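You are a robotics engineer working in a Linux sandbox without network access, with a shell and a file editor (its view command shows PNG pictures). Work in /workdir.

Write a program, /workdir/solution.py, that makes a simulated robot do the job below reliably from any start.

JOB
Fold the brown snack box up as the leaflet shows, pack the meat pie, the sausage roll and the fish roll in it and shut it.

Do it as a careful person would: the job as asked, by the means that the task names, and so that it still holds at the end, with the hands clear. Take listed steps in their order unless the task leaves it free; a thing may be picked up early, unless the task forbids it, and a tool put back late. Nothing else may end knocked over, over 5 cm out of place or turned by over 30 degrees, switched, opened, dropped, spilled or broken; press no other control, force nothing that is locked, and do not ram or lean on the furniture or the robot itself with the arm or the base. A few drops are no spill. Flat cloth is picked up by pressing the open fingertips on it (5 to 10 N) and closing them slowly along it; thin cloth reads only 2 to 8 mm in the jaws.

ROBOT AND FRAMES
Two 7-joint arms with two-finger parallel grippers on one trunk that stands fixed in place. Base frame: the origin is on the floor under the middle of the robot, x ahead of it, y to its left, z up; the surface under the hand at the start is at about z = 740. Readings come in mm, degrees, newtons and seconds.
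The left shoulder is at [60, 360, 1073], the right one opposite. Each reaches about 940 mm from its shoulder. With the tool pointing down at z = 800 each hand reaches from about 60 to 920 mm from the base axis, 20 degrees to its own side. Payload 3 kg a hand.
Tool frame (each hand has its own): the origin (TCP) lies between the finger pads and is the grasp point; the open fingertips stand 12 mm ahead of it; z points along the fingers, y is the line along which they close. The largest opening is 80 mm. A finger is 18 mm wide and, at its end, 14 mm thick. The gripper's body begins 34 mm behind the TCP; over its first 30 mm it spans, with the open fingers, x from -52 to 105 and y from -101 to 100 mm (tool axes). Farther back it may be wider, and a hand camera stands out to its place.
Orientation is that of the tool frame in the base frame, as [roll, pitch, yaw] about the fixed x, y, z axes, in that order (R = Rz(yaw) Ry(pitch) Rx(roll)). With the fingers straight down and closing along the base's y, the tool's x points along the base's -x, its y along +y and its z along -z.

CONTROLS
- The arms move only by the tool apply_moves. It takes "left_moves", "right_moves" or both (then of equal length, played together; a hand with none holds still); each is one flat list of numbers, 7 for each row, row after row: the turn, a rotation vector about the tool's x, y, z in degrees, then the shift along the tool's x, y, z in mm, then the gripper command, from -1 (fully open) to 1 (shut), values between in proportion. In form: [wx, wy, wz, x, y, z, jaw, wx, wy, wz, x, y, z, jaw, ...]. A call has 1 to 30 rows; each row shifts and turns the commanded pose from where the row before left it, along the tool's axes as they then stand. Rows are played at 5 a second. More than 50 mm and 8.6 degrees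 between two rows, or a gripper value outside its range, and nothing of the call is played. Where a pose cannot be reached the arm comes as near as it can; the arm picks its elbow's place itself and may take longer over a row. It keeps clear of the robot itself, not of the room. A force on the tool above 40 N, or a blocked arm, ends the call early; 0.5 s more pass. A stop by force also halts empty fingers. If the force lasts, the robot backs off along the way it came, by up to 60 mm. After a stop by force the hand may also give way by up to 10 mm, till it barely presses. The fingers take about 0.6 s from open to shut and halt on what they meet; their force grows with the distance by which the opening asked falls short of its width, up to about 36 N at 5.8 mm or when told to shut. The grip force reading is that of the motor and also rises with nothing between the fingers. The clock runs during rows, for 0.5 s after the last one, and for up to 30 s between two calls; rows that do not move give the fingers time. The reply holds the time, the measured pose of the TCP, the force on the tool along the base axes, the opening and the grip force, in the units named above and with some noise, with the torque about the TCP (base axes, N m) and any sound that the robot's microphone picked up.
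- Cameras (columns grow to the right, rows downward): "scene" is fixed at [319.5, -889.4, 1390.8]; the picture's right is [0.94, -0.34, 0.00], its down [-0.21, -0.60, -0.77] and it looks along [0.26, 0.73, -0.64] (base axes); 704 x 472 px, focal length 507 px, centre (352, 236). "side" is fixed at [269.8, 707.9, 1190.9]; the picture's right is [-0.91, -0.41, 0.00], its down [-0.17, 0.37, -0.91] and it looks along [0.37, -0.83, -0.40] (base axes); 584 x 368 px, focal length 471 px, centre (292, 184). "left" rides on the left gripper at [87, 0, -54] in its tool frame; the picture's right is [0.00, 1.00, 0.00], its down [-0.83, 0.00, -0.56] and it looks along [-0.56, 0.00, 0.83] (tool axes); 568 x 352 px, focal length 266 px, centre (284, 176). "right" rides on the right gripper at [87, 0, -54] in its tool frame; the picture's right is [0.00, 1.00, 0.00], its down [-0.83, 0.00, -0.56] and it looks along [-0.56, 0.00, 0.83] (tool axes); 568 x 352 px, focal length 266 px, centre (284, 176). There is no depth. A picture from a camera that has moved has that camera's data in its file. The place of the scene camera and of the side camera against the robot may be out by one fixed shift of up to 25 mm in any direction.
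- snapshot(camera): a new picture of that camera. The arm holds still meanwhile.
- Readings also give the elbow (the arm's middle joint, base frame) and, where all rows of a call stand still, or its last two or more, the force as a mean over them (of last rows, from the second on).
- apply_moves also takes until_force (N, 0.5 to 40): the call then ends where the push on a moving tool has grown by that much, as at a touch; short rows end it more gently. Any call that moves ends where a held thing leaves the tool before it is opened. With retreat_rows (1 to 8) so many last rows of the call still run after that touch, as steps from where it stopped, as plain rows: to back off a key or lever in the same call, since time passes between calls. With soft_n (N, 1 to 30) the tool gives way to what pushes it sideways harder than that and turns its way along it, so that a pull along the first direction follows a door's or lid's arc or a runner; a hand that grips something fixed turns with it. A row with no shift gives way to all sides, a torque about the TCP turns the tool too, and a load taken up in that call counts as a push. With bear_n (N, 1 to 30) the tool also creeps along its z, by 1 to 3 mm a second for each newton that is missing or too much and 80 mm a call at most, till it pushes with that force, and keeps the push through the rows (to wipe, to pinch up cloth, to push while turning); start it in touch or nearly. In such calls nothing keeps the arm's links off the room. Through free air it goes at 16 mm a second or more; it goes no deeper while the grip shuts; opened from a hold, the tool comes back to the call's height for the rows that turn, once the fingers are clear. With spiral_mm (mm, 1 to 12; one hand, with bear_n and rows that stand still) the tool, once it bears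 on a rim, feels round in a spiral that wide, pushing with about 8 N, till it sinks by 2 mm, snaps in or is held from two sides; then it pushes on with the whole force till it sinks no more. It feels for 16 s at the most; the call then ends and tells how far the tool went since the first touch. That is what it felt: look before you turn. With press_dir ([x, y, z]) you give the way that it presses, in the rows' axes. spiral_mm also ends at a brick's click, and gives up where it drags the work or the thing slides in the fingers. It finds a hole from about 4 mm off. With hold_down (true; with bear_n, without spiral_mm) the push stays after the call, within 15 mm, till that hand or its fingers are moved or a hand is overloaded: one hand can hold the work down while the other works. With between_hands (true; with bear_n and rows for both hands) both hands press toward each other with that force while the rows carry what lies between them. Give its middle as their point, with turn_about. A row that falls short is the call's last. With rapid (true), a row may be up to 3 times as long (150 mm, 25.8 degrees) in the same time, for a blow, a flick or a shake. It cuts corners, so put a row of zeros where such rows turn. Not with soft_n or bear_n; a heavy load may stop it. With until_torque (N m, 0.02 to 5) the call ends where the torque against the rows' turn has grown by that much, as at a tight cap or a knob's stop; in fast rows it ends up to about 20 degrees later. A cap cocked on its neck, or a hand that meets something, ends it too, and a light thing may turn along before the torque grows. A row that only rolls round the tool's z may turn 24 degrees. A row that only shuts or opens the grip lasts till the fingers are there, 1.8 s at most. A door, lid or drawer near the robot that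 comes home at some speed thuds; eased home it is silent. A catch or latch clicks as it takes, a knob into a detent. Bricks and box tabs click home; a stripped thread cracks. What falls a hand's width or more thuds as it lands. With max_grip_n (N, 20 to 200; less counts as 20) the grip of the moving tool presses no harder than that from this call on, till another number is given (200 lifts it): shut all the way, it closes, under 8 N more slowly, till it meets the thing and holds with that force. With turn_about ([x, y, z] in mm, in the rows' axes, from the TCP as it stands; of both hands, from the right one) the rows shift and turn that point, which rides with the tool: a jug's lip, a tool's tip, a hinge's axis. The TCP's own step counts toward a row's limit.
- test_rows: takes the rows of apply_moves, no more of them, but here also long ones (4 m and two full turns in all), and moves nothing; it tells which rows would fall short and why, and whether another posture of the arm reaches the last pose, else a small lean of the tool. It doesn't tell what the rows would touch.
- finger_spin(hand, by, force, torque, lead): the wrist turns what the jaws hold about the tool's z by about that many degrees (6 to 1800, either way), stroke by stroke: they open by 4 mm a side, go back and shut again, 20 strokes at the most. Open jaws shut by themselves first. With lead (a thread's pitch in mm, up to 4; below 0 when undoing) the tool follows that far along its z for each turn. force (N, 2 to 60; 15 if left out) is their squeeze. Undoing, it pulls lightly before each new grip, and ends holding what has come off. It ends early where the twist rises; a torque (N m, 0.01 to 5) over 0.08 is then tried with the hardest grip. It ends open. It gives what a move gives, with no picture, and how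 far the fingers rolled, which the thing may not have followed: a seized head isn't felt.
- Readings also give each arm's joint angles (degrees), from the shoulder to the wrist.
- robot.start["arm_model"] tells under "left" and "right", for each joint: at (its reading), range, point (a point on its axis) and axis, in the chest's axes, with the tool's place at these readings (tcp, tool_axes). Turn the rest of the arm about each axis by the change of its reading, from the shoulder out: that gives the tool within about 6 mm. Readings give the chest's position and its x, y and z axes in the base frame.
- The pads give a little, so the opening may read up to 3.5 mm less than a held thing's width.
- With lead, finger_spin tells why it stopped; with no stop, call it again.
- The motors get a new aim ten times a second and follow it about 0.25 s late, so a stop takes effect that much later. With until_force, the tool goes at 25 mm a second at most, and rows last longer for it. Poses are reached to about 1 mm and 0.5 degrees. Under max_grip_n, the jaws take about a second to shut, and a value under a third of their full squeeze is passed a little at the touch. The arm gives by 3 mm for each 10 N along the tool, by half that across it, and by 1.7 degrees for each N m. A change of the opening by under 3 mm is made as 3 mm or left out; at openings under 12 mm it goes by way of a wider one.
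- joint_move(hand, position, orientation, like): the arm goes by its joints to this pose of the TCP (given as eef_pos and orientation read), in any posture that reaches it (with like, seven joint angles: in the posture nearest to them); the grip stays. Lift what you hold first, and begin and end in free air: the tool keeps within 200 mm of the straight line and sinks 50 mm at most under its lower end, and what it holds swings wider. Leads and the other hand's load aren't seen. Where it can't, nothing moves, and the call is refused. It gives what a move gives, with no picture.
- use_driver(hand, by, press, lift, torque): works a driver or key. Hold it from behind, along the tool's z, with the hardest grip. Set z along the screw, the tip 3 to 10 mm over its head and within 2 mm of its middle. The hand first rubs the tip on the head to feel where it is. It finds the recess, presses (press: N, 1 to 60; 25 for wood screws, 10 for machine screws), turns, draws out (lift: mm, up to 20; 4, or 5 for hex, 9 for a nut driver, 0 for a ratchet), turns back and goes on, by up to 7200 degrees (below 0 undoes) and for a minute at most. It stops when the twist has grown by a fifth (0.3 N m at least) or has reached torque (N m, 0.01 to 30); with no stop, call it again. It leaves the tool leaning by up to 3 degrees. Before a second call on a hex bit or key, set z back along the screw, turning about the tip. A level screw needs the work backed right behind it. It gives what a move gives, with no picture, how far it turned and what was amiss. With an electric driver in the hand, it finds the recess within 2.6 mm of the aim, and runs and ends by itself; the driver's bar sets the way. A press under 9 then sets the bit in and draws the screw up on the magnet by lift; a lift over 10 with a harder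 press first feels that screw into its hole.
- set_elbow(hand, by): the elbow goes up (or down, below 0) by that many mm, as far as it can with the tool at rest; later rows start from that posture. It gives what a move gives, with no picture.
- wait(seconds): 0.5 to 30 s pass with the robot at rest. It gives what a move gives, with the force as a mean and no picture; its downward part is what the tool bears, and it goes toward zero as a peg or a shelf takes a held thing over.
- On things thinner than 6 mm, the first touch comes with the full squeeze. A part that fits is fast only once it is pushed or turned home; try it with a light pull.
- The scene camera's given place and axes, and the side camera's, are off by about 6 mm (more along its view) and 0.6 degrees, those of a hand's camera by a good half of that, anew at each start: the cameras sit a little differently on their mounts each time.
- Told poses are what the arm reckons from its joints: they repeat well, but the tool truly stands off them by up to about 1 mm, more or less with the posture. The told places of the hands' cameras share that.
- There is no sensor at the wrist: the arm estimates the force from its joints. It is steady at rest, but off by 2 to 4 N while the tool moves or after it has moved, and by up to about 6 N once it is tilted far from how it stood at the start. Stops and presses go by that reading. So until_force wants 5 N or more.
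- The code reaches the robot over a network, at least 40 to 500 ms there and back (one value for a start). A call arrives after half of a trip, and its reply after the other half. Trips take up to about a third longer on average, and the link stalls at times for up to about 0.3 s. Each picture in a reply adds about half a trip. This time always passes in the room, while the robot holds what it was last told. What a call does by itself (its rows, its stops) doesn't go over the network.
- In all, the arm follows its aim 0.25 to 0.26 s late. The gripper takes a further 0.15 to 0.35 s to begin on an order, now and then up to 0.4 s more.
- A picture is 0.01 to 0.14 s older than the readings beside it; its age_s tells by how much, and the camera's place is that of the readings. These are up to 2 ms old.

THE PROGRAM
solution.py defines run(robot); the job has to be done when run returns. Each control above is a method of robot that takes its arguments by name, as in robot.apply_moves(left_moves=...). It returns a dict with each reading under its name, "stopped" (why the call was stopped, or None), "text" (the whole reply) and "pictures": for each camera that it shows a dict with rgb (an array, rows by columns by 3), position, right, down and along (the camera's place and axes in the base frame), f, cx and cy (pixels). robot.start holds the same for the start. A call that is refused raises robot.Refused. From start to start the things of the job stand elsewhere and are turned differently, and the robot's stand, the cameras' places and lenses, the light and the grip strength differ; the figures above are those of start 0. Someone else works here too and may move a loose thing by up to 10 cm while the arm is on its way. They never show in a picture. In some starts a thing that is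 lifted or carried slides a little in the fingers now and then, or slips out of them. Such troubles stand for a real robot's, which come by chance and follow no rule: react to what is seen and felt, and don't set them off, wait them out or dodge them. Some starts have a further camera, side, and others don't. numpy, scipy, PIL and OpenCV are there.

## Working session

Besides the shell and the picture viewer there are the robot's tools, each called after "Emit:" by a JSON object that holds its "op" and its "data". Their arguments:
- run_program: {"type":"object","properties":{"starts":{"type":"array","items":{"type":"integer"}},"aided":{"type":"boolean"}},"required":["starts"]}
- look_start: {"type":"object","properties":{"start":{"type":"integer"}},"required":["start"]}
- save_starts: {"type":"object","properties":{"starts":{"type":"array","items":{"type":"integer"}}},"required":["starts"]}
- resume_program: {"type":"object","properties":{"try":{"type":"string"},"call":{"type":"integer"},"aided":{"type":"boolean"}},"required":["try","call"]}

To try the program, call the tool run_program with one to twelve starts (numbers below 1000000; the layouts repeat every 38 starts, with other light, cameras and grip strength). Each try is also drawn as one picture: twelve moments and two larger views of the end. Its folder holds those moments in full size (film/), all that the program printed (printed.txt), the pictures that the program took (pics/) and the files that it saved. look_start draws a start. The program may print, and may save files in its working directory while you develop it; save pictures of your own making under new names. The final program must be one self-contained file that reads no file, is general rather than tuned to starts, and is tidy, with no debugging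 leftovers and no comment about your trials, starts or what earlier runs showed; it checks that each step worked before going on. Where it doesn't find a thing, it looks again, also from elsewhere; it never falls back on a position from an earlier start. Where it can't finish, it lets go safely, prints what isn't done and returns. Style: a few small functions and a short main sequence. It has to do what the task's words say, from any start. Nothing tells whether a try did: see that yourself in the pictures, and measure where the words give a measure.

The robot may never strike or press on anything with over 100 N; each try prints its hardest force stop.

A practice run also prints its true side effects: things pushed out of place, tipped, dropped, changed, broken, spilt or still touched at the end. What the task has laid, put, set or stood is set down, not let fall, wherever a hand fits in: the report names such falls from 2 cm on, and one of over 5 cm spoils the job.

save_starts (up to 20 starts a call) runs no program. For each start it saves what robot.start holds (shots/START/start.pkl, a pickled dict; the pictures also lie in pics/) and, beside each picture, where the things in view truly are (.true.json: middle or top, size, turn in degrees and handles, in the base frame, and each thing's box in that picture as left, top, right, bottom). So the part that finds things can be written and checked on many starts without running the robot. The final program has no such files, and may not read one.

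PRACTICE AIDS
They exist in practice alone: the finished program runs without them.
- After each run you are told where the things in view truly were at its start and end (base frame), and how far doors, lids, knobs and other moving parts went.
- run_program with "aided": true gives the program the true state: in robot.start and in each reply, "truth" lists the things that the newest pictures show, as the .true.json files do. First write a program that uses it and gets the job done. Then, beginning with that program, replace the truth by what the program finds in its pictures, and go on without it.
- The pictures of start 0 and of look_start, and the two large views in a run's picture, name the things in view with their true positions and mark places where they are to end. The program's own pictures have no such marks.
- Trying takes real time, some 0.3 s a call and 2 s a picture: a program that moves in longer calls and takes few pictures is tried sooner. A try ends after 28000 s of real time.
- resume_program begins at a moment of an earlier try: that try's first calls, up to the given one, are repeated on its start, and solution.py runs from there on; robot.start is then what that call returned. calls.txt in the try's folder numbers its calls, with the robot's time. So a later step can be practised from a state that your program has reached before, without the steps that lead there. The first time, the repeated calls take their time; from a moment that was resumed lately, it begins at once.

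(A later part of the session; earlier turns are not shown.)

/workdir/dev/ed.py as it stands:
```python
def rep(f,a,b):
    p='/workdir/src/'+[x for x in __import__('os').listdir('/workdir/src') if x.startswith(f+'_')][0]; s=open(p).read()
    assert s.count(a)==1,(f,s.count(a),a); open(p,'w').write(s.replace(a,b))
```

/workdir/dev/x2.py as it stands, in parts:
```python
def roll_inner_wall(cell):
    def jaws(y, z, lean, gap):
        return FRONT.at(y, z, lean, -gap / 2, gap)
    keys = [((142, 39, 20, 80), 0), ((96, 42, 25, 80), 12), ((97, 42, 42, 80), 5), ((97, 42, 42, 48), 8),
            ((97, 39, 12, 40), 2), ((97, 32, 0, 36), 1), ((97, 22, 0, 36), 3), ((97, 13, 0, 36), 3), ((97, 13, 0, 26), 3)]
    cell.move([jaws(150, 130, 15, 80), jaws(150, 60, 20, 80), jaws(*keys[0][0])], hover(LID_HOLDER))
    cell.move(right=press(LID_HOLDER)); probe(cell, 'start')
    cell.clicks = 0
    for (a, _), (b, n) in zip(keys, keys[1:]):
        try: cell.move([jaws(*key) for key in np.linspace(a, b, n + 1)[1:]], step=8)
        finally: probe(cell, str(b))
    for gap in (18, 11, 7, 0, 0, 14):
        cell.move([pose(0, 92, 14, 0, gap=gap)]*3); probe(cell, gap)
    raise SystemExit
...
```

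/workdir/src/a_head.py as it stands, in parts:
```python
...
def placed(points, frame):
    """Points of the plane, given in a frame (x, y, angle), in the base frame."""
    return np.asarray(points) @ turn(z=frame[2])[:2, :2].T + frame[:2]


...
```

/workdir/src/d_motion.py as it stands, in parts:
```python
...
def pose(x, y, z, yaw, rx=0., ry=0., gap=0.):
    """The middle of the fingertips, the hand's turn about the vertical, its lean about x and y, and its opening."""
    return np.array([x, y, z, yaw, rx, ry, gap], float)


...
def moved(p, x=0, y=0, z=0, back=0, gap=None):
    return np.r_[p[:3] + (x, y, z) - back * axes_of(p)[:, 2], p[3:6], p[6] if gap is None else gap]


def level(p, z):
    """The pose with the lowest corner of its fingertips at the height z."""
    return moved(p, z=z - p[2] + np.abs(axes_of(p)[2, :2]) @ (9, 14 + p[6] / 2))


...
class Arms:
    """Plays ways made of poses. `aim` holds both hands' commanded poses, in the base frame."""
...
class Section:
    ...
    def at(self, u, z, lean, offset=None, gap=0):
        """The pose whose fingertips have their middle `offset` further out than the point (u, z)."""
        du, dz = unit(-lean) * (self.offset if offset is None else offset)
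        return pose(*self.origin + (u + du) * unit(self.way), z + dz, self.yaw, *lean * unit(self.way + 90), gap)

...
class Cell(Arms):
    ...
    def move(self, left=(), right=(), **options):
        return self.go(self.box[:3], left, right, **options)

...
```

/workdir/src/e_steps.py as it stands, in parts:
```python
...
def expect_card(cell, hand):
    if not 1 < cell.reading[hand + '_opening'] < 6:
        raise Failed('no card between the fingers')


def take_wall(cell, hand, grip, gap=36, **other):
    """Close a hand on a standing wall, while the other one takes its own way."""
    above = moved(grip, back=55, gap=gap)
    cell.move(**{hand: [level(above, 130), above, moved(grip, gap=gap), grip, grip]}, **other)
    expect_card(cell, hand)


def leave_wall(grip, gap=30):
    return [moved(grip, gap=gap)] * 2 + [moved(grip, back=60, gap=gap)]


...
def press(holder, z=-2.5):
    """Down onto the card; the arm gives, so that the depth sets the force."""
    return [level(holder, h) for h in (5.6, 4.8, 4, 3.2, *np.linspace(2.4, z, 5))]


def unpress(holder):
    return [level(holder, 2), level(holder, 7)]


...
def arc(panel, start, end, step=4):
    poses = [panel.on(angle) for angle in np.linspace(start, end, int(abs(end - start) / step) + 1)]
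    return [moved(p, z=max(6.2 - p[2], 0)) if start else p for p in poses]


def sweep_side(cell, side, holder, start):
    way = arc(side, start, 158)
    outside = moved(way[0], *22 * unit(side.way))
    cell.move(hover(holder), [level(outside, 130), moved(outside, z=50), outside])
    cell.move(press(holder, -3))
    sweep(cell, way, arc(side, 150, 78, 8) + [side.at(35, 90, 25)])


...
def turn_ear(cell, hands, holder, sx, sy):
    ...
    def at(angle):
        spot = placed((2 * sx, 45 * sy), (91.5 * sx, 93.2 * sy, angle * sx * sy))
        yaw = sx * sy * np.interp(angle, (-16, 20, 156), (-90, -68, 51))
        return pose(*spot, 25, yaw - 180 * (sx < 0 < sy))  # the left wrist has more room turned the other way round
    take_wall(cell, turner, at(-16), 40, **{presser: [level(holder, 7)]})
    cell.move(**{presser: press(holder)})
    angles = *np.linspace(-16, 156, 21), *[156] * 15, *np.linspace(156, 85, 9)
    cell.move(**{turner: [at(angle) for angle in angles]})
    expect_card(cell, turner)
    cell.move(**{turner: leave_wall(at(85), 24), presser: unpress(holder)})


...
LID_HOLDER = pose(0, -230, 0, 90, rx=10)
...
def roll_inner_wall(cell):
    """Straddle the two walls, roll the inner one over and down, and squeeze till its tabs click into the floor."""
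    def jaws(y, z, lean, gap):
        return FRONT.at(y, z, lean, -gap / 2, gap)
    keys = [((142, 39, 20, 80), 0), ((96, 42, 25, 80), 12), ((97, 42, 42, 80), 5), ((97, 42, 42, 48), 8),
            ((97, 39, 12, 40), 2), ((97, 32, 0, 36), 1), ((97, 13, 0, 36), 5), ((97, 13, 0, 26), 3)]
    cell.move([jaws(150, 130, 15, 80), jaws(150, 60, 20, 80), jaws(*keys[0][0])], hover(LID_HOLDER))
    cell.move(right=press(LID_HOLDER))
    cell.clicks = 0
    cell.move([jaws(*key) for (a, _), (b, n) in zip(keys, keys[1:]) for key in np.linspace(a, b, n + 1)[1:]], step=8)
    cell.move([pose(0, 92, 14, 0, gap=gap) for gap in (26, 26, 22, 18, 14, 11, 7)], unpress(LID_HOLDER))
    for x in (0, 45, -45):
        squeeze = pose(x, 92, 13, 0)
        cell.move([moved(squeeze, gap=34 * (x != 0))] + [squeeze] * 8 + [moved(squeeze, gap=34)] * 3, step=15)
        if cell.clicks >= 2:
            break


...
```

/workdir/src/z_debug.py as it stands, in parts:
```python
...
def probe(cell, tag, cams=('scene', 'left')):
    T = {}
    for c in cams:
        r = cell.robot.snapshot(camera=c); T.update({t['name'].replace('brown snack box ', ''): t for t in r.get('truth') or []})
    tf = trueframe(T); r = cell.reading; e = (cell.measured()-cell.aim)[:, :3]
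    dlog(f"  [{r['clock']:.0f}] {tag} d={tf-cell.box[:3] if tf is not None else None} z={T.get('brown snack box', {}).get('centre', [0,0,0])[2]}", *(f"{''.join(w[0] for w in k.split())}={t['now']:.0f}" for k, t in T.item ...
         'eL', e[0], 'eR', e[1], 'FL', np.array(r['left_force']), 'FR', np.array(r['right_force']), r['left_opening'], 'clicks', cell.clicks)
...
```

Emit:
{"op": "resume_program", "data": {"try": "087_start27", "call": 121, "aided": true}}

```text
start 27: the program ran to its end; ended at 342 s after 47 calls; force stops 0; side effects: snack box front is still touched; snack box lid is still touched; picture: runs/088_start27/film.png
truly, at the start (base frame, mm): brown snack box middle [569.0, -95.0, 741.0], turned -150.0 degrees; meat pie middle [422.0, 224.0, 753.0], turned 30.0 degrees; brown snack box inside top [570.0, -96.0, 743.0], turned -150.0 degrees; sausage roll middle [735.0, 234.0, 753.0], turned 107.0 degrees; fish roll middle [578.0, 320.0, 752.0], turned 176.0 degrees; brown snack box left back ear middle [732.0, -143.0, 741.0], turned to 0.0 degrees (shut 90.0, open 0.0); brown snack box left side middle [672.0, -36.0, 741.0], turned to 0.0 degrees (shut 90.0, open 0.0); brown snack box back wall middle [630.0, -202.0, 741.0], turned to -0.0 degrees (shut 90.0, open 0.0); brown snack box left lid wing middle [784.0, -254.0, 741.0], turned to 0.0 degrees (shut 90.0, open 0.0); brown snack box lid middle [688.0, -304.0, 741.0], turned to 0.0 degrees (shut 90.0, open 0.0); leaflet middle [941.0, -103.0, 873.0], turned -83.0 degrees; brown snack box left front ear middle [611.0, 70.0, 741.0], turned to -0.0 degrees (shut 90.0, open 0.0); brown snack box right back ear middle [527.0, -260.0, 741.0], turned to 0.0 degrees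 (shut 90.0, open 0.0); brown snack box right side middle [466.0, -153.0, 741.0], turned to 0.0 degrees (shut 90.0, open 0.0); brown snack box front wall middle [508.0, 13.0, 741.0], turned to -0.0 degrees (shut 90.0, open 0.0); brown snack box wall top middle [493.0, 38.0, 741.0], turned to -0.0 degrees (shut 90.0, open 0.0)
truly, at the end (base frame, mm): brown snack box middle [483.0, -108.0, 741.0], turned -177.0 degrees; meat pie middle [422.0, 224.0, 753.0], turned 30.0 degrees; brown snack box inside top [483.0, -110.0, 743.0], turned -177.0 degrees; sausage roll middle [735.0, 234.0, 753.0], turned 107.0 degrees; fish roll middle [578.0, 320.0, 752.0], turned 176.0 degrees; brown snack box inner wall middle [479.0, -19.0, 769.0], turned to 97.5 degrees (shut 90.0, open 0.0); brown snack box front wall middle [478.0, -11.0, 768.0], turned to 89.5 degrees (shut 90.0, open 0.0); brown snack box lid middle [496.0, -349.0, 741.0], turned to 0.0 degrees (shut 90.0, open 0.0); brown snack box wall top middle [478.0, -15.0, 795.0], turned to 81.7 degrees (shut 90.0, open 0.0); brown snack box right front ear middle [416.0, -18.0, 769.0], turned to 89.6 degrees (shut 90.0, open 0.0); brown snack box left front ear middle [541.0, -12.0, 769.0], turned to 89.6 degrees (shut 90.0, open 0.0); brown snack box left lid wing middle [604.0, -347.0, 742.0], turned to 1.2 degrees (shut 90.0, open 0.0); brown snack box right lid wing middle [388.0, -358.0, 742.0], turned to 0.3 degrees (shut 90.0, open 0.0); brown snack box back wall middle [490.0, -231.0, 741.0], turned to -0.0 degrees (shut 90.0, open 0.0); brown snack box lid flap middle [502.0, -462.0, 742.0], turned to 0.7 degrees (shut 90.0, open 0.0); brown snack box right side middle [391.0, -113.0, 768.0], turned to 88.7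 degrees (shut 90.0, open 0.0)
truly, parts that move: brown snack box left back ear turns from 90 (shut) to 0 (open) degrees: 0 at the start, -27.9 to 141 on the way, 78 at the end; brown snack box left side turns from 90 (shut) to 0 (open) degrees: 0 at the start, 0 to 146.8 on the way, 90 at the end; brown snack box back wall turns from 90 (shut) to 0 (open) degrees: -0 at the start, -2.8 to 13.4 on the way, -0 at the end; brown snack box left lid wing turns from 90 (shut) to 0 (open) degrees: 0 at the start, 0 to 4.2 on the way, 1.2 at the end; brown snack box lid turns from 90 (shut) to 0 (open) degrees: 0 at the start, -1.5 to 6.2 on the way, 0 at the end; brown snack box left front ear turns from 90 (shut) to 0 (open) degrees: -0 at the start, -27.9 to 141.3 on the way, 89.6 at the end; brown snack box right back ear turns from 90 (shut) to 0 (open) degrees: 0 at the start, -34.7 to 142.5 on the way, 79.5 at the end; brown snack box right side turns from 90 (shut) to 0 (open) degrees: 0 at the start, 0 to 148.6 on the way, 88.7 at the end
```

```bash
cd /workdir; cat runs/088_start27/log.txt | cut -c1-300
```

```text
[309] roll the inner wall over
  [315] start d=[-2.1  2.2 -0. ] z=742.0 wt=79 fw=50 lfe=80 rfe=80 ls=80 eL [-0.4 -0.1  0.7] eR [-0.1 -0.6  5.7] FL [0.1 1.2 0.4] FR [-4.  -0.7 17.9] 80.0 clicks 0
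  [318] (96, 42, 25, 80) d=[-1.8  1.9  0. ] z=742.0 wt=65 fw=92 lfe=110 rfe=108 ls=80 eL [-0.2  1.3  0.8] eR [ 0.1 -0.7  5.7] FL [-0.4  7.6  0.8] FR [-3.5 -1.6 17.8] 80.0 clicks 0
  [320] (97, 42, 42, 80) d=[-1.6  1.3  0.3] z=742.0 wt=65 fw=92 lfe=106 rfe=104 ls=81 eL [-0.2  1.   0.8] eR [ 0.3 -1.6  5.6] FL [0.7 5.5 0.5] FR [-1.  -1.2 17.3] 80.0 clicks 0
  [322] (97, 42, 42, 48) d=[-0.9  0.3  0. ] z=742.0 wt=64 fw=91 rfe=102 lfe=103 rs=82 eL [-0.5  0.1  1.3] eR [ 1.1 -2.7  5.4] FL [1.1 3.1 0.2] FR [-0.4 -2.8 16.6] 48.7 clicks 0
    [324.1] L 0,77,43,0,-12,0,40 e 1,0,9 F -3,8,18 39.8/0 q 37,6,21,25 | R 0,-230,-1,90,10,0,0 e 1,-3,5 F 0,-3,16 0.0/28 q -21,20,6,-102 |
  [324] (97, 39, 12, 40) d=[-0.8  0.2 -0.1] z=741.0 wt=58 iw=37 fw=91 lfe=104 rfe=103 ls=85 eL [ 0.7 -0.1  8.7] eR [ 1.1 -2.7  5.4] FL [-3.3  8.5 18. ] FR [ 0.  -3.1 15.7] 39.8 clicks 0
  [325] (97, 32, 0, 36) d=[-0.8  0.2 -0.1] z=741.0 iw=47 wt=84 fw=90 lfe=93 rfe=93 ls=89 eL [-0.3  0.3  1.4] eR [ 1.1 -2.7  5.4] FL [-0.5  3.7  3.5] FR [-0.3 -3.5 16.1] 36.4 clicks 0
  [327] (97, 22, 0, 36) d=[-0.8  0.2 -0.1] z=741.0 iw=46 fw=90 wt=94 lfe=93 rfe=93 ls=90 eL [-0.3  0.1  0.9] eR [ 1.1 -2.6  5.4] FL [0.8 4.3 4.2] FR [-1.1 -3.3 17. ] 36.5 clicks 0
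  [328] (97, 13, 0, 36) d=[-0.8  0.2 -0.1] z=741.0 iw=50 fw=90 wt=97 rfe=91 lfe=92 rs=90 ls=90 eL [-0.8  0.1  1.4] eR [ 1.1 -2.6  5.4] FL [-0.4  3.   3.6] FR [-1.  -3.1 17. ] 36.4 clicks 0
    [330.1] L 0,84,13,0,0,0,26 e -1,1,1 F 0,0,1 26.8/2 q 49,-6,10,39 | R 0,-230,-1,90,10,0,0 e 1,-3,6 F 0,1,2 0.0/28 q -21,19,6,-102 | stopped in row 3 (left hand): the held thing left the tool; the commanded pose is now the measured one
  [331] (97, 13, 0, 26) d=[ 0.4  1.  -0.2] z=741.0 iw=61 fw=89 wt=97 lfe=90 rfe=90 ls=90 eL [1.  1.5 1. ] eR [ 1.6 -2.5  5.4] FL [-1.4  3.6  3.4] FR [-0.3 -2.2 16.6] 26.4 clicks 0
  [333] 18 d=[-0.2  3.3  0. ] z=742.0 iw=73 fw=89 wt=90 rfe=90 lfe=90 rs=89 eL [-0.  -1.9  2. ] eR [ 1.9 -0.7  5.6] FL [-0.5 -4.1  3.1] FR [ 0.5  1.  16.1] 21.6 clicks 0
  [335] 11 d=[-0.2  3.3  0. ] z=742.0 iw=82 fw=89 wt=83 rfe=90 lfe=90 rs=89 eL [ 0.1 -1.2  2.4] eR [ 1.9 -0.8  5.6] FL [-2.6  0.1  4.8] FR [ 0.5  0.7 15.7] 19.2 clicks 0
  [337] 7 d=[0.1 3.3 0. ] z=741.0 iw=98 fw=90 wt=73 rfe=90 lfe=91 rs=88 eL [0.3 0.4 2.6] eR [ 2.  -0.9  5.6] FL [-3.7  2.3  5.7] FR [ 0.6  0.4 15.4] 15.4 clicks 0
  [338] 0 d=[0.1 3.3 0. ] z=741.0 iw=99 fw=90 wt=72 rfe=90 lfe=91 rs=88 eL [0.3 0.5 2.6] eR [ 2.  -0.9  5.6] FL [-3.5  2.1  5.6] FR [ 0.6  0.3 15.3] 15.0 clicks 0
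  [339] 0 d=[ 0.1  3.  -0. ] z=741.0 iw=101 fw=90 wt=71 rfe=90 lfe=91 rs=88 eL [0.3 0.9 2.6] eR [ 2.  -0.9  5.6] FL [-1.8  2.9  5.7] FR [ 0.8  0.2 15.4] 14.4 clicks 0
    [341.6] L 0,92,14,0,0,0,14 e 0,1,3 F -1,1,1 14.2/0 q 49,-6,9,39 | R 0,-230,-1,90,10,0,0 e 2,-1,6 F -1,-1,16 0.0/28 q -21,20,6,-102 | heard: click, click
  [342] 14 d=[0.1 2.3 0. ] z=741.0 iw=98 fw=90 wt=82 rfe=90 lfe=90 rs=89 eL [0.4 1.  3. ] eR [ 2.2 -1.2  5.6] FL [-0.6  1.   1.4] FR [-1.2 -1.1 16. ] 14.2 clicks 2
```

```bash
cd /workdir; for r in 087_start22 087_start27 087_start31 087_start34 086_start35; do echo == $r; grep -E "^\[|look" runs/$r/log.txt | sed -E 's/ look \[.*n=[0-9]+//; s/ q3.*//' | awk '/fold up the near/{on=1} /tuck/{on=0} on' | tr '\n' ' ' | sed -E 's/ \[[0-9]+\] ([a-z]+ [a-z]+ [a-z]+ )/\n\1/g' | cut -c1-200; echo; done
```

```text
== 087_start22
[148] fold up the near side   [181] ns=84/85 nfe=-15/-15 nbe=-16/-15
loosen the crease of the inner wall   [207] iw=18/16 ns=85/85 nfe=-15/-15 nbe=-16/-15
fold up the far side   [235] iw=18/16 ns=85/85 nfe=-14/-15 nbe=-16/-15 fs=19/?   [265] iw=17/16 ns=85/85 nfe=-14/-15 nbe=-16/? fs=85/? ffe=-16/-15 fbe=-15/-15
turn in the front ears   [314] iw=18/16 ns=85/86 nfe=80/80 nbe=-17/? fs=85/? ffe=79/76 fbe=-15/-15
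turn in the back ears   [366] iw=18/16 ns=85/86 nfe=80/80 nbe=80/? fs=86/? ffe=79/76 fbe=80/76
fold the inner wall   [394] iw=85/83 ns=85/85 nfe=80/80 nbe=80/? fs=86/? ffe=79/78 fbe=80/76
raise the front wall   [422] fwl=48/50 iw=80/77 ns=85/82 nfe=80/80 nbe=80/? fs=82/? ffe=79/80 fbe=80/76
roll the inner wall over   [460] fwl=88/90 iw=177/179 ns=89/89 nfe=84/90 nbe=80/79 fs=89/? ffe=83/90 fbe=80/? 

== 087_start27
[60] fold up the near side   [93] ns=84/85 nfe=0/-15 nbe=-16/-15
loosen the crease of the inner wall   [116] iw=15/14 ns=84/85 nfe=1/-15 nbe=-16/-15
fold up the far side   [140] iw=15/14 ns=85/85 nfe=1/-15 nbe=-17/-15 fs=17/?   [169] iw=14/14 ns=85/85 nfe=1/-15 nbe=-16/? fs=84/? ffe=-11/-11 fbe=-12/-11
turn in the front ears   [212] iw=15/14 ns=85/85 nfe=80/80 nbe=-16/? fs=84/? ffe=79/77 fbe=-12/-11
turn in the back ears   [258] iw=15/15 ns=84/85 nfe=80/80 nbe=80/? fs=84/? ffe=78/77 fbe=80/78
fold the inner wall   [284] iw=83/82 ns=83/85 nfe=80/80 nbe=80/? fs=84/? ffe=78/80 fbe=80/78
raise the front wall   [309] fwl=47/50 iw=81/79 ns=83/82 nfe=80/80 nbe=80/? fs=81/? ffe=78/80 fbe=80/78
roll the inner wall over   [332] fwl=50/52 iw=98/110 ns=86/86 nfe=80/84 nbe=80/? fs=86/? ffe=78/84 fbe=80/78   [356] fwl=49/52 iw=98/111 ns=87/86 nfe=80/85 nbe=80/? fs=86/? ffe=78/85 fbe=80/78 

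== 087_start31
[114] fold up the near side   [148] ns=83/83 nfe=-10/-10 nbe=-9/-10
loosen the crease of the inner wall   [160] ns=83/83 nfe=-10/-10 nbe=-9/-10   [185] iw=18/17 ns=83/83 nfe=-10/-10 nbe=-9/-10
fold up the far side   [211] iw=18/17 ns=83/83 nfe=-10/-10 nbe=-9/-10 fs=17/?   [240] iw=17/17 ns=83/83 nfe=-10/-10 nbe=-9/? fs=85/? ffe=-12/-12 fbe=-12/-12
turn in the front ears   [286] iw=18/17 ns=83/84 nfe=80/81 nbe=-9/? fs=85/? ffe=79/77 fbe=-12/-12
turn in the back ears   [335] iw=19/17 ns=83/84 nfe=80/81 nbe=80/? fs=86/? ffe=79/77 fbe=80/77
fold the inner wall   [363] iw=85/83 ns=83/83 nfe=80/81 nbe=80/? fs=86/? ffe=79/80 fbe=80/77
raise the front wall   [389] fwl=47/48 iw=81/80 ns=83/81 nfe=80/81 nbe=80/? fs=82/? ffe=79/80 fbe=80/77
roll the inner wall over 

== 087_start34
[83] fold up the near side   [116] ns=82/83 nfe=-10/-10 nbe=-13/-10
loosen the crease of the inner wall   [128] ns=82/83 nfe=-10/-10 nbe=-13/-10   [152] iw=15/14 ns=82/83 nfe=-10/-10 nbe=-13/-10
fold up the far side   [178] iw=15/14 ns=82/83 nfe=-10/-10 nbe=-13/-10 fs=18/?   [208] iw=15/14 ns=82/83 nfe=-10/-10 nbe=-13/? fs=84/? ffe=-9/-9 fbe=-9/-9
turn in the front ears   [254] iw=17/14 ns=82/83 nfe=80/81 nbe=-13/? fs=84/? ffe=79/76 fbe=-9/-9
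turn in the back ears   [302] iw=16/14 ns=82/84 nfe=80/81 nbe=80/? fs=84/? ffe=79/76 fbe=80/79
fold the inner wall   [329] iw=85/82 ns=82/83 nfe=80/81 nbe=80/? fs=84/? ffe=79/79 fbe=80/79
raise the front wall   [354] fwl=49/50 iw=79/77 ns=82/81 nfe=80/81 nbe=80/? fs=81/? ffe=80/79 fbe=80/79
roll the inner wall over 

== 086_start35
[149] fold up the near side   [179] ns=82/83 nfe=-9/-9 nbe=-10/-9
loosen the crease of the inner wall   [191] ns=82/83 nfe=-9/-9 nbe=-10/-9   [217] iw=15/15 ns=82/83 nfe=-9/-10 nbe=-10/-9
fold up the far side   [241] iw=15/15 ns=82/83 nfe=-9/-10 nbe=-10/-9 fs=17/?   [270] iw=15/15 ns=82/83 nfe=-9/-10 nbe=-10/? fs=85/? ffe=-14/-14 fbe=-14/-14
turn in the front ears   [318] iw=17/15 ns=82/83 nfe=80/80 nbe=-10/? fs=86/? ffe=79/79 fbe=-13/-14
turn in the back ears   [368] iw=17/15 ns=82/84 nfe=80/80 nbe=80/? fs=86/? ffe=79/79 fbe=80/79
fold the inner wall   [398] iw=83/82 ns=82/83 nfe=80/82 nbe=80/? fs=86/? ffe=79/80 fbe=80/79
raise the front wall   [424] fwl=49/50 iw=78/76 ns=82/81 nfe=80/81 nbe=80/? fs=83/? ffe=79/80 fbe=80/79
roll the inner wall over   [457] fwl=87/90 iw=177/179 ns=82/89 nfe=80/90 nbe=80/? fs=89/? ffe=79/90 fbe=80/79   [502] fwl=88/90 iw=177/179 ns=82/89 nfe=81/90 nbe=80/? fs=91/? ffe=80/90 fbe=80/79 
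```

```bash
cd /workdir; grep -n "hold_down\|bear_n" dev/*.py | cut -c1-220; grep -h "LIMIT\|passed its limit" runs/08[2-7]*/log.txt | cut -c1-250; for r in 087_start22 086_start27; do python dev/lg.py $r "turn in the front" | head -12 | cut -c1-260; done
```

```text
dev/lib0.py:67:            if s.r['stopped'] or 'hand out of reach' in t or 'bear_n' in kw or 'soft_n' in kw or 'now the measured' in t:
dev/lib2.py:216:        bad = s.r['stopped'] or 'hand out of reach' in t or 'now the measured' in t or 'bear_n' in kw
    [33.8] L[586.7  69.    2.8   3.6   0.9 -15.    0. ] e[-7.1 23.5  0.6] F[ 0.4 -0.1  1.6] 10.0/0.1 R[ 611.6 -451.4    2.8    3.6    0.9  -15.     0. ] e[115.7  42.8   0.9] F[ 0.9 -0.3  0.3] 0.0/30.3 stopped in row 16 (left hand): the force on the t
  FAILED stopped in row 16 (left hand): the force on the tool passed its limit at 40 N (the readings are from after the stop); the commanded pose is now the measured one
11 [573.2 104.6   3.3  29.2   7.2 -12.9   0. ] [-4.9  9.7  0.5] [66.4 38.   0.3] [-0.6 -1.   6. ] [-0.3  0.3  0.1] 0.5 [ -2.  40.  28. 119. -68.  31. 109.] stopped in row 3 (left hand): the force on the tool passed its limit at 40 N (the readings are
    [198.1] L -71,53,25,-51,0,0,0 e 11,82,1 F 2,-2,1 7.7/38 q 92,-44,54,57 | R 0,-180,-2,90,0,0,0 e 2,-2,7 F -1,2,4 10.1/0 q 6,2,-6,-76 | stopped in row 10 (right hand): the force on the tool passed its limit at 40 N (the readings are from after the 
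  FAILED stopped in row 10 (right hand): the force on the tool passed its limit at 40 N (the readings are from after the stop); the commanded pose is now the measured one
    [332.2] L 0,78,38,0,-6,0,36 e 7,3,20 F 1,1,1 35.8/0 q 53,-11,26,2 | R 0,-230,-1,90,10,0,0 e 1,-3,6 F 1,-1,0 0.0/30 q 14,-2,88,-144 | stopped in row 30 (left hand): the force on the tool passed its limit at 40 N (the readings are from after the st
  FAILED stopped in row 30 (left hand): the force on the tool passed its limit at 40 N (the readings are from after the stop); the commanded pose is now the measured one
    [355.0] L 0,94,15,0,0,0,7 e -3,-17,41 F -1,0,6 36.4/0 q 55,-13,27,0 | R 0,-230,-1,90,10,0,0 e 1,-3,6 F 0,-2,3 0.0/28 q 20,-6,89,-143 | stopped in row 2 (left hand): the force on the tool passed its limit at 46 N (the readings are from after the s
  FAILED stopped in row 2 (left hand): the force on the tool passed its limit at 46 N (the readings are from after the stop); the commanded pose is now the measured one
    [448.0] L 0,92,13,0,0,0,34 e 0,1,1 F 0,0,0 9.0/38 q 37,3,-4,42 | R 0,-230,-1,90,10,0,0 e 1,-1,6 F 0,0,2 0.0/30 q -9,7,23,-114 | stopped in row 5 (right hand): the force on the tool passed its limit at 40 N (the readings are from after the stop); 
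  FAILED stopped in row 5 (right hand): the force on the tool passed its limit at 40 N (the readings are from after the stop); the commanded pose is now the measured one
    [279.6] L 71,53,25,51,0,0,0 e -21,36,1 F 1,1,0 2.6/37 q 43,-4,3,47 | R 0,-180,-2,90,0,0,0 e 0,-4,6 F -2,1,1 0.0/28 q -10,12,-27,-63 | stopped in row 17 (right hand): the force on the tool passed its limit at 40 N (the readings are from after the 
    [300.5] L -71,53,25,-231,0,0,0 e 8,-1,2 F 0,-1,0 2.6/36 q 12,36,-44,-142 | R 0,-180,-2,90,0,0,0 e 0,5,6 F 0,2,0 0.0/0 q -9,12,-28,-62 | stopped in row 22 (right hand): the force on the tool passed its limit at 40 N (the readings are from after th
    [350.8] L 0,134,-1,-90,-10,0,0 e -1,-4,6 F 0,2,1 9.9/0 q 21,16,-5,-48 | R -71,-53,25,51,0,0,0 e 5,3,3 F -1,2,3 2.3/37 q -7,25,-39,5 | stopped in row 22 (left hand): the force on the tool passed its limit at 40 N (the readings are from after the s
    [323.6] L 0,84,13,0,0,0,26 e 1,-4,24 F 0,1,0 36.2/1 q 50,-7,8,40 | R 0,-230,-1,90,10,0,0 e 2,-3,6 F 1,0,2 0.0/28 q -21,19,6,-102 | stopped in row 3 (left hand): the force on the tool passed its limit at 40 N (the readings are from after the stop)
  FAILED stopped in row 3 (left hand): the force on the tool passed its limit at 40 N (the readings are from after the stop); the commanded pose is now the measured one
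    [343.7] L 0,78,38,0,-6,0,36 e 0,-9,30 F 1,1,0 72.0/0 q -15,56,22,2 | R 0,-230,-1,90,10,0,0 e 2,-3,6 F 0,1,1 10.0/0 q -22,18,8,-106 | stopped in row 19 (right hand): the force on the tool passed its limit at 40 N (the readings are from after the s
    [347.0] L 0,84,13,0,0,0,26 e 2,-10,43 F 1,-1,2 36.4/1 q 45,-1,7,41 | R 0,-230,-1,90,10,0,0 e 2,-3,6 F 2,-1,0 0.0/0 q -22,19,9,-107 | stopped in row 14 (left hand): the force on the tool passed its limit at 50 N (the readings are from after the st
  FAILED stopped in row 14 (left hand): the force on the tool passed its limit at 50 N (the readings are from after the stop); the commanded pose is now the measured one
== 087_start22 ['  edge 380.6']
[265] turn in the front ears  [279.6] L 71,53,25,51,0,0,0 e -21,36,1 F 1,1,0 2.6/37 q 43,-4,3,47 | R 0,-180,-2,90,0,0,0 e 0,-4,6 F -2,1,1 0.0/28 q -10,12,-27,-63 | stopped in row 17 (right hand): LIMIT 40 N 
 [300.5] L -71,53,25,-231,0,0,0 e 8,-1,2 F 0,-1,0 2.6/36 q 12,36,-44,-142 | R 0,-180,-2,90,0,0,0 e 0,5,6 F 0,2,0 0.0/0 q -9,12,-28,-62 | stopped in row 22 (right hand): LIMIT 40 N 
 [314] look [ 485.5 -128. 3.1] err [ 0.9 -2.9 -0.1] n=208 nfe=80/80 ffe=79/76 q3 30 21
[314] turn in the back ears  [350.8] L 0,134,-1,-90,-10,0,0 e -1,-4,6 F 0,2,1 9.9/0 q 21,16,-5,-48 | R -71,-53,25,51,0,0,0 e 5,3,3 F -1,2,3 2.3/37 q -7,25,-39,5 | stopped in row 22 (left hand): LIMIT 40 N 
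 [366] look [ 474.9 -134.7 0.1] err [ 1.1 -2.9 0.1] n=211 nbe=80/? fbe=80/76 q3 29 23
[366] fold the inner wall  [394] look [ 476. -133.6 -0.1] err [ 1.8 -1.8 -0.2] n=251 iw=85/83 q3 21 24
[394] raise the front wall  [422] look [ 474.7 -137.1 -0.2] err [ 1. -2.8 -0.1] n=224 fwl=48/50 iw=80/77 fs=82/? q3 22 23
[422] roll the inner wall over  [436.9] L 0,78,38,0,-6,0,36 e 1,1,12 F -7,14,25 36.0/2 q 44,0,11,34 | R 0,-230,-1,90,10,0,0 e 1,-3,6 F -2,-4,13 0.0/18 q -25,20,10,-106 |
 [440.4] L 0,84,13,0,0,0,26 e 0,0,2 F -1,-1,1 25.8/4 q 50,-5,6,40 | R 0,-230,-1,90,10,0,0 e 1,-3,6 F -1,1,0 0.0/18 q -24,20,10,-106 | stopped in row 9 (left hand): the held thing left the tool
 [453.1] L 45,92,13,0,0,0,34 e 1,1,0 F -1,1,0 33.9/0 q 46,-5,6,37 | R 0,-230,9,90,10,0,0 e 0,0,-1 F 0,0,-1 0.0/18 q -26,21,10,-106 | heard: click, click
 [460] look [ 518.6 -140.4 -0.4] err [-0.2 -2.2 -0.2] n=390 fwl=88/90 iw=177/179 ns=89/89 nfe=84/90 fs=89/? ffe=83/90 q3 23 26
== 086_start27 ['  edge 381.9']
[167] turn in the front ears  [198.1] L -71,53,25,-51,0,0,0 e 11,82,1 F 2,-2,1 7.7/38 q 92,-44,54,57 | R 0,-180,-2,90,0,0,0 e 2,-2,7 F -1,2,4 10.1/0 q 6,2,-6,-76 | stopped in row 10 (right hand): LIMIT 40 N 
 FAILED
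 [209] look [ 474.7 -130. -20.1] err [ 0.7 -1.6 -0.1] n=226 nfe=80/-6 fs=73/? ffe=80/79 q3 -2 0
 [216] look [ 475. -129.5 -20.1] err [ 1.1 -1.2 -0.1] n=207 nfe=80/-6 q3 -4 0
[216] turn in the back ears  [262] look [ 474.3 -127.9 -20.3] err [ 0.9 -1.2 0. ] n=193 nfe=80/-9 nbe=80/? fs=85/? fbe=80/79 q3 2 19
[262] fold the inner wall  [292] look [ 475.2 -127. -20.5] err [ 1.8 -0.3 -0.1] n=236 iw=84/83 nfe=80/-9 q3 0 3
[292] raise the front wall  [318] look [ 474.4 -127.5 -20.8] err [ 0.5 -1.3 -0.2] n=212 fwl=44/46 iw=81/79 ns=78/77 nfe=80/-17 fs=83/? q3 -6 1
[318] roll the inner wall over  [332.2] L 0,78,38,0,-6,0,36 e 7,3,20 F 1,1,1 35.8/0 q 53,-11,26,2 | R 0,-230,-1,90,10,0,0 e 1,-3,6 F 1,-1,0 0.0/30 q 14,-2,88,-144 | stopped in row 30 (left hand): LIMIT 40 N 
 FAILED
 [340] look [ 477. -122.3 -21.3] err [ 6.2 18.7 -0.1] n=162 fwl=66/46 iw=179/84 ns=74/69 nfe=78/-12 q3 -7 -2
 [354.2] L 0,78,38,0,-6,0,36 e 2,1,17 F -6,13,34 35.6/0 q 54,-12,26,0 | R 0,-230,-1,90,10,0,0 e 1,-1,6 F 1,-1,18 0.0/26 q 20,-6,89,-143 |
```

```bash
cd /workdir; grep -ln "ear" dev/e*.py; grep -n "def ear" -A22 dev/e1[0-9].py dev/e2[0-9].py dev/lib2.py | cut -c1-220 | tail -60
```

```text
dev/e10.py
dev/e12.py
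dev/e15.py
dev/e16.py
dev/e17.py
dev/e21.py
dev/lib2.py-165-def tilt(b, h, R, p, o, H, press, c, axis, deg, share):
dev/lib2.py-166-    x, y, z = p
dev/lib2.py-167-    b.go(**{h: [(R, p-50*R[:, 2], 36), (R, p, 36), (R, p, 0), (R, p, 0)]})
dev/lib2.py-168-    b.go(**{o: down(*H, press)})
dev/lib2.py-169-    n = int(abs(deg)//3); way = [about((R, p, 0), c, axis, deg*k/n, share) for k in range(n+1)]
dev/lib2.py-170-    b.go(**{h: way[1:]+[way[-1]]*15}); b.log(HANDS); show(b, 'tipped', 'scene', h)
dev/lib2.py-171-    k = n*2//5
dev/lib2.py-172-    b.go(**{h: way[:k:-1]+[way[k]]*3+way[k::-1]+[(R, p, 36), (R, p, 36), (R, p-55*R[:, 2], 36)], o: [b.pose(o)]*(n-k)+up(*H)+[(H[0], [H[1], H[2], 40], 0)]})
dev/lib2.py-173-def crease_top(b):
dev/lib2.py-174-    H = (tool(-90), 35, 157); R = tool(90, rx=20)
dev/lib2.py-175-    swing(b, 'left', H[0], [35, 157, 100], -90)
dev/lib2.py-176-    swing(b, 'right', R, [-94, -85, 110], 90)
--
dev/lib2.py:191:def ears(b):
dev/lib2.py-192-    H = (tool(90), 0, -180)
dev/lib2.py-193-    swing(b, 'left', tool(-90), [60, 150, 140], -90)
dev/lib2.py-194-    b.go(right=[(tool(90), [0, -180, 100], 0)]+hover(*H))
dev/lib2.py-195-    for sx in (1, -1): ear4(b, 'left', 'right', H, sx, 1, -90)
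dev/lib2.py-196-    lift(b, 'right', 100); refresh(b); show(b, 'front')
dev/lib2.py-197-    H = (tool(-90, rx=-10), 0, 134)
dev/lib2.py-198-    b.go(right=(tool(90), [100, -140, 100], 40), left=[(H[0], [0, 140, 100], 0)]+hover(*H))
dev/lib2.py-199-    for sx in (1, -1): ear4(b, 'right', 'left', H, sx, -1, 90)
dev/lib2.py-200-    lift(b, 'left', 100); refresh(b); show(b, 'end')
dev/lib2.py-201-
dev/lib2.py-202-swing0 = swing
dev/lib2.py-203-def swing(b, h, R, p, yaw, **kw):
dev/lib2.py-204-    R0, p0 = b.pose(h)
dev/lib2.py-205-    if p0[2] < 139: b.go(**{h: (R0, [p0[0], p0[1], 140])})
dev/lib2.py-206-    swing0(b, h, R, [p[0], p[1], max(p[2], 140)], yaw, **kw)
dev/lib2.py-207-
dev/lib2.py-208-import re
dev/lib2.py-209-def go2(s, left=None, right=None, step=40, turn=8, tag='', **kw):
dev/lib2.py-210-    ways = {h: ([w] if isinstance(w, tuple) else w) for h, w in (('left', left), ('right', right)) if w is not None}
dev/lib2.py-211-    plan = s.plan(ways, step, turn); meant = {h: (*s.cmd[h], s.open[h]) for h in HANDS}; stops = 0
dev/lib2.py-212-    while plan:
dev/lib2.py-213-        chunk, plan = plan[:30], plan[30:]
--
dev/lib2.py:263:def ear_sweep(b, sx, top=170):
dev/lib2.py-264-    def P(a, z=36):
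dev/lib2.py-265-        c, s_ = cs(a); q = np.array([91.5*sx, -93.2]) + 46*np.array([-sx*s_, -c]) + 1.35*np.array([sx*c, -s_]) - [14*sx, 9]
dev/lib2.py-266-        return tool(90, rx=12), np.array([q[0], q[1], z]), 0
dev/lib2.py-267-    b.go(right=[P(62, 90), P(62)]+[P(a) for a in np.linspace(62, top, 15)[1:]]+[P(top)]*15); lb(b, 'swept', cams=('scene', 'side', 'right'))
dev/lib2.py-268-    b.go(right=[P(a) for a in np.linspace(top, 86, 7)[1:]]+[P(86, 90)]); lb(b, 'rest', cams=('scene', 'side', 'right'))
dev/lib2.py-269-def back_up(b):
dev/lib2.py-270-    G = GS; E = Edge(0, -96.6, -90, 90, 280.4)
dev/lib2.py-271-    R, p, g = E.on(7, 30, 20)
dev/lib2.py-272-    b.go(right=[(R, p+[0, -35, 90], 0), (R, p+[0, -35, 3], 0)])
dev/lib2.py-273-    b.go(left=[about(G, (0, 97.85, 0), 'x', -a) for a in (0, 2, 4, 6, 8, 8)]); lb(b, 'tilted')
dev/lib2.py-274-    b.go(right=(R, p, 0), step=8)
dev/lib2.py-275-    b.go(left=[about(G, (0, 97.85, 0), 'x', -a) for a in (6, 4, 2, 0)]); side_down(b, 6); lb(b, 'down')
dev/lib2.py-276-    for lo, hi in ((7, 15), (15, 25), (25, 50), (50, 92)):
dev/lib2.py-277-        b.go(right=[E.on(a, 30, 20) for a in np.linspace(lo, hi, int((hi-lo)/2.5)+1)[1:]]); lb(b, f'a{hi}')
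dev/lib2.py-278-    b.still('right', 10)
dev/lib2.py-279-    b.go(right=[E.on(a, 30, 20) for a in range(88, 38, -5)]); lb(b, 'rest')
dev/lib2.py-280-def shift_box(b, x, y, th):
dev/lib2.py-281-    b.go(left=(GS[0], GS[1]+[0, 0, 1.5], 0)); b.frame(x, y, th)
dev/lib2.py-282-    b.go(left=[(GS[0], GS[1]+[0, 0, 1.5], 0), GS], step=15, turn=3)
dev/lib2.py-283-def back_up(b):
dev/lib2.py-284-    G = GS; E = Edge(0, -96.6, -90, -90, 280.4)
dev/lib2.py-285-    def P(a): return E.on(a, np.interp(a, [25, 70], [55, 20]), 22)
```

```bash
cd /workdir; grep -n "def ear4" -A18 dev/lib2.py dev/e1[5-7].py | cut -c1-240 | head -50; grep -l "rfe=14\|lfe=14\|lfe=15" runs/0[34]*/printed.txt
```

```text
dev/lib2.py:147:def ear4(b, h, o, H, sx, sy, yaw, a0=-16, top=156, r=45, z=25):
dev/lib2.py-148-    c = (91.5*sx, 93.2*sy, 0)
dev/lib2.py-149-    def P(a, g, z=z): return tool(yaw+sx*sy*(a*0.88+4)), about((tool(yaw), [c[0]+2*sx, c[1]+sy*r, z], g), c, 'z', a*sx*sy)[1], g
dev/lib2.py-150-    b.go(**{h: [P(a0, 40, 85), P(a0, 40), P(a0, 0), P(a0, 0)]})
dev/lib2.py-151-    b.go(**{o: down(*H)})
dev/lib2.py-152-    b.go(**{h: [P(a, 0) for a in np.linspace(a0, top, 21)[1:]]+[P(top, 0)]*15+[P(a, 0) for a in np.linspace(top, 85, 9)[1:]]})
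dev/lib2.py-153-    b.go(**{h: [P(85, 24), P(85, 24), P(85, 24, 85)], o: up(*H)})
dev/lib2.py-154-def ears(b):
dev/lib2.py-155-    H = (tool(-90), 0, 185)
dev/lib2.py-156-    swing(b, 'left', tool(-90), [0, 185, 140], -90)
dev/lib2.py-157-    b.go(right=(tool(90), [100, -140, 100], 40), left=hover(*H))
dev/lib2.py-158-    for sx in (1, -1): ear4(b, 'right', 'left', H, sx, -1, 90)
dev/lib2.py-159-    lift(b, 'left', 100); refresh(b)
dev/lib2.py-160-    H = (tool(90), 0, -180)
dev/lib2.py-161-    b.go(right=[(tool(90), [0, -180, 100], 0)]+hover(*H))
dev/lib2.py-162-    for sx in (1, -1): ear4(b, 'left', 'right', H, sx, 1, -90)
dev/lib2.py-163-    lift(b, 'right', 100); refresh(b); show(b, 'end')
dev/lib2.py-164-
dev/lib2.py-165-def tilt(b, h, R, p, o, H, press, c, axis, deg, share):
runs/032_start18/printed.txt
runs/033_start18/printed.txt
runs/041_start18/printed.txt
```

```bash
cd /workdir; cat dev/ed.py; python - <<'E'
exec(open('/workdir/dev/ed.py').read())
rep('e','way = arc(side, start, 158)','way = arc(side, start, 168)')
rep('e','arc(side, 150, 78, 8)','arc(side, 160, 80, 8)')
rep('e','''        spot = placed((2 * sx, 45 * sy), (91.5 * sx, 93.2 * sy, angle * sx * sy))
        yaw = sx * sy * np.interp(angle, (-16, 20, 156), (-90, -68, 51))
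        return pose(*spot, 25, yaw - 180 * (sx < 0 < sy))  # the left wrist has more room turned the other way round
    take_wall(cell, turner, at(-16), 40, **{presser: [level(holder, 7)]})
    cell.move(**{presser: press(holder)})
    angles = *np.linspace(-16, 156, 21), *[156] * 15, *np.linspace(156, 85, 9)
    cell.move(**{turner: [at(angle) for angle in angles]})
    expect_card(cell, turner)
    cell.move(**{turner: leave_wall(at(85), 24), presser: unpress(holder)})
''','''        spot = placed((0, 45 * sy), (91.5 * sx, 93.2 * sy, angle * sx * sy))
        yaw = sx * sy * (angle - 90) - 180 * (sx < 0 < sy)  # the left wrist has more room turned the other way round
        return pose(*spot, 25, yaw)
    around = moved(at(0), x=14 * sx, gap=50)
    cell.move(**{turner: [level(around, 130), moved(around, z=55), around], presser: [level(holder, 7)]})
    cell.move(**{presser: press(holder, 0)})
    cell.move(**{turner: [moved(at(0), x=gap / 3 * sx, gap=gap) for gap in (36, 24, 12, 0, 0, 0)]})
    expect_card(cell, turner)
    angles = *np.linspace(0, 144, 19), *[144] * 15, *np.linspace(144, 82, 9)
    cell.move(**{turner: [at(angle) for angle in angles]})
    expect_card(cell, turner)
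    cell.move(**{turner: leave_wall(at(82), 24), presser: unpress(holder)})
''')
rep('e','''    cell.move(right=press(LID_HOLDER))
    cell.clicks = 0
''','''    cell.move(right=press(LID_HOLDER, -1))
    cell.clicks = 0
''')
rep('e','''    cell.move([pose(0, 92, 14, 0, gap=gap) for gap in (26, 26, 22, 18, 14, 11, 7)], unpress(LID_HOLDER))
    for x in (0, 45, -45):
        squeeze = pose(x, 92, 13, 0)
        cell.move([moved(squeeze, gap=34 * (x != 0))] + [squeeze] * 8 + [moved(squeeze, gap=34)] * 3, step=15)
        if cell.clicks >= 2:
            break
''','''    cell.move([jaws(98, 14, 0, gap) for gap in (26, 22, 18, 14)], unpress(LID_HOLDER))
    squeeze = pose(0, 92.5, 14, 0)
    for _ in range(4):
        cell.move([squeeze] * 7 + [moved(squeeze, gap=14)] * 5)
        if cell.clicks >= 2:
            break
    cell.move(leave_wall(squeeze))
''')
E
cat > dev/x3.py <<'E'
_go = Arms.go
def go(self, frame, left=(), right=(), **kw):
    r = _go(self, frame, left, right, **kw)
    if STEP[0].startswith(('roll', 'turn in')) and self.aim[:, 2].max() < 60 and max(len(left), len(right)) > 3: probe(self, f'n{len(left)},{len(right)}', ('scene',))
    return r
Arms.go = go
E
python mk.py last=roll tries=1 extra=dev/x3.py
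```

```text
def rep(f,a,b):
    p='/workdir/src/'+[x for x in __import__('os').listdir('/workdir/src') if x.startswith(f+'_')][0]; s=open(p).read()
    assert s.count(a)==1,(f,s.count(a),a); open(p,'w').write(s.replace(a,b))
1136 lines
```

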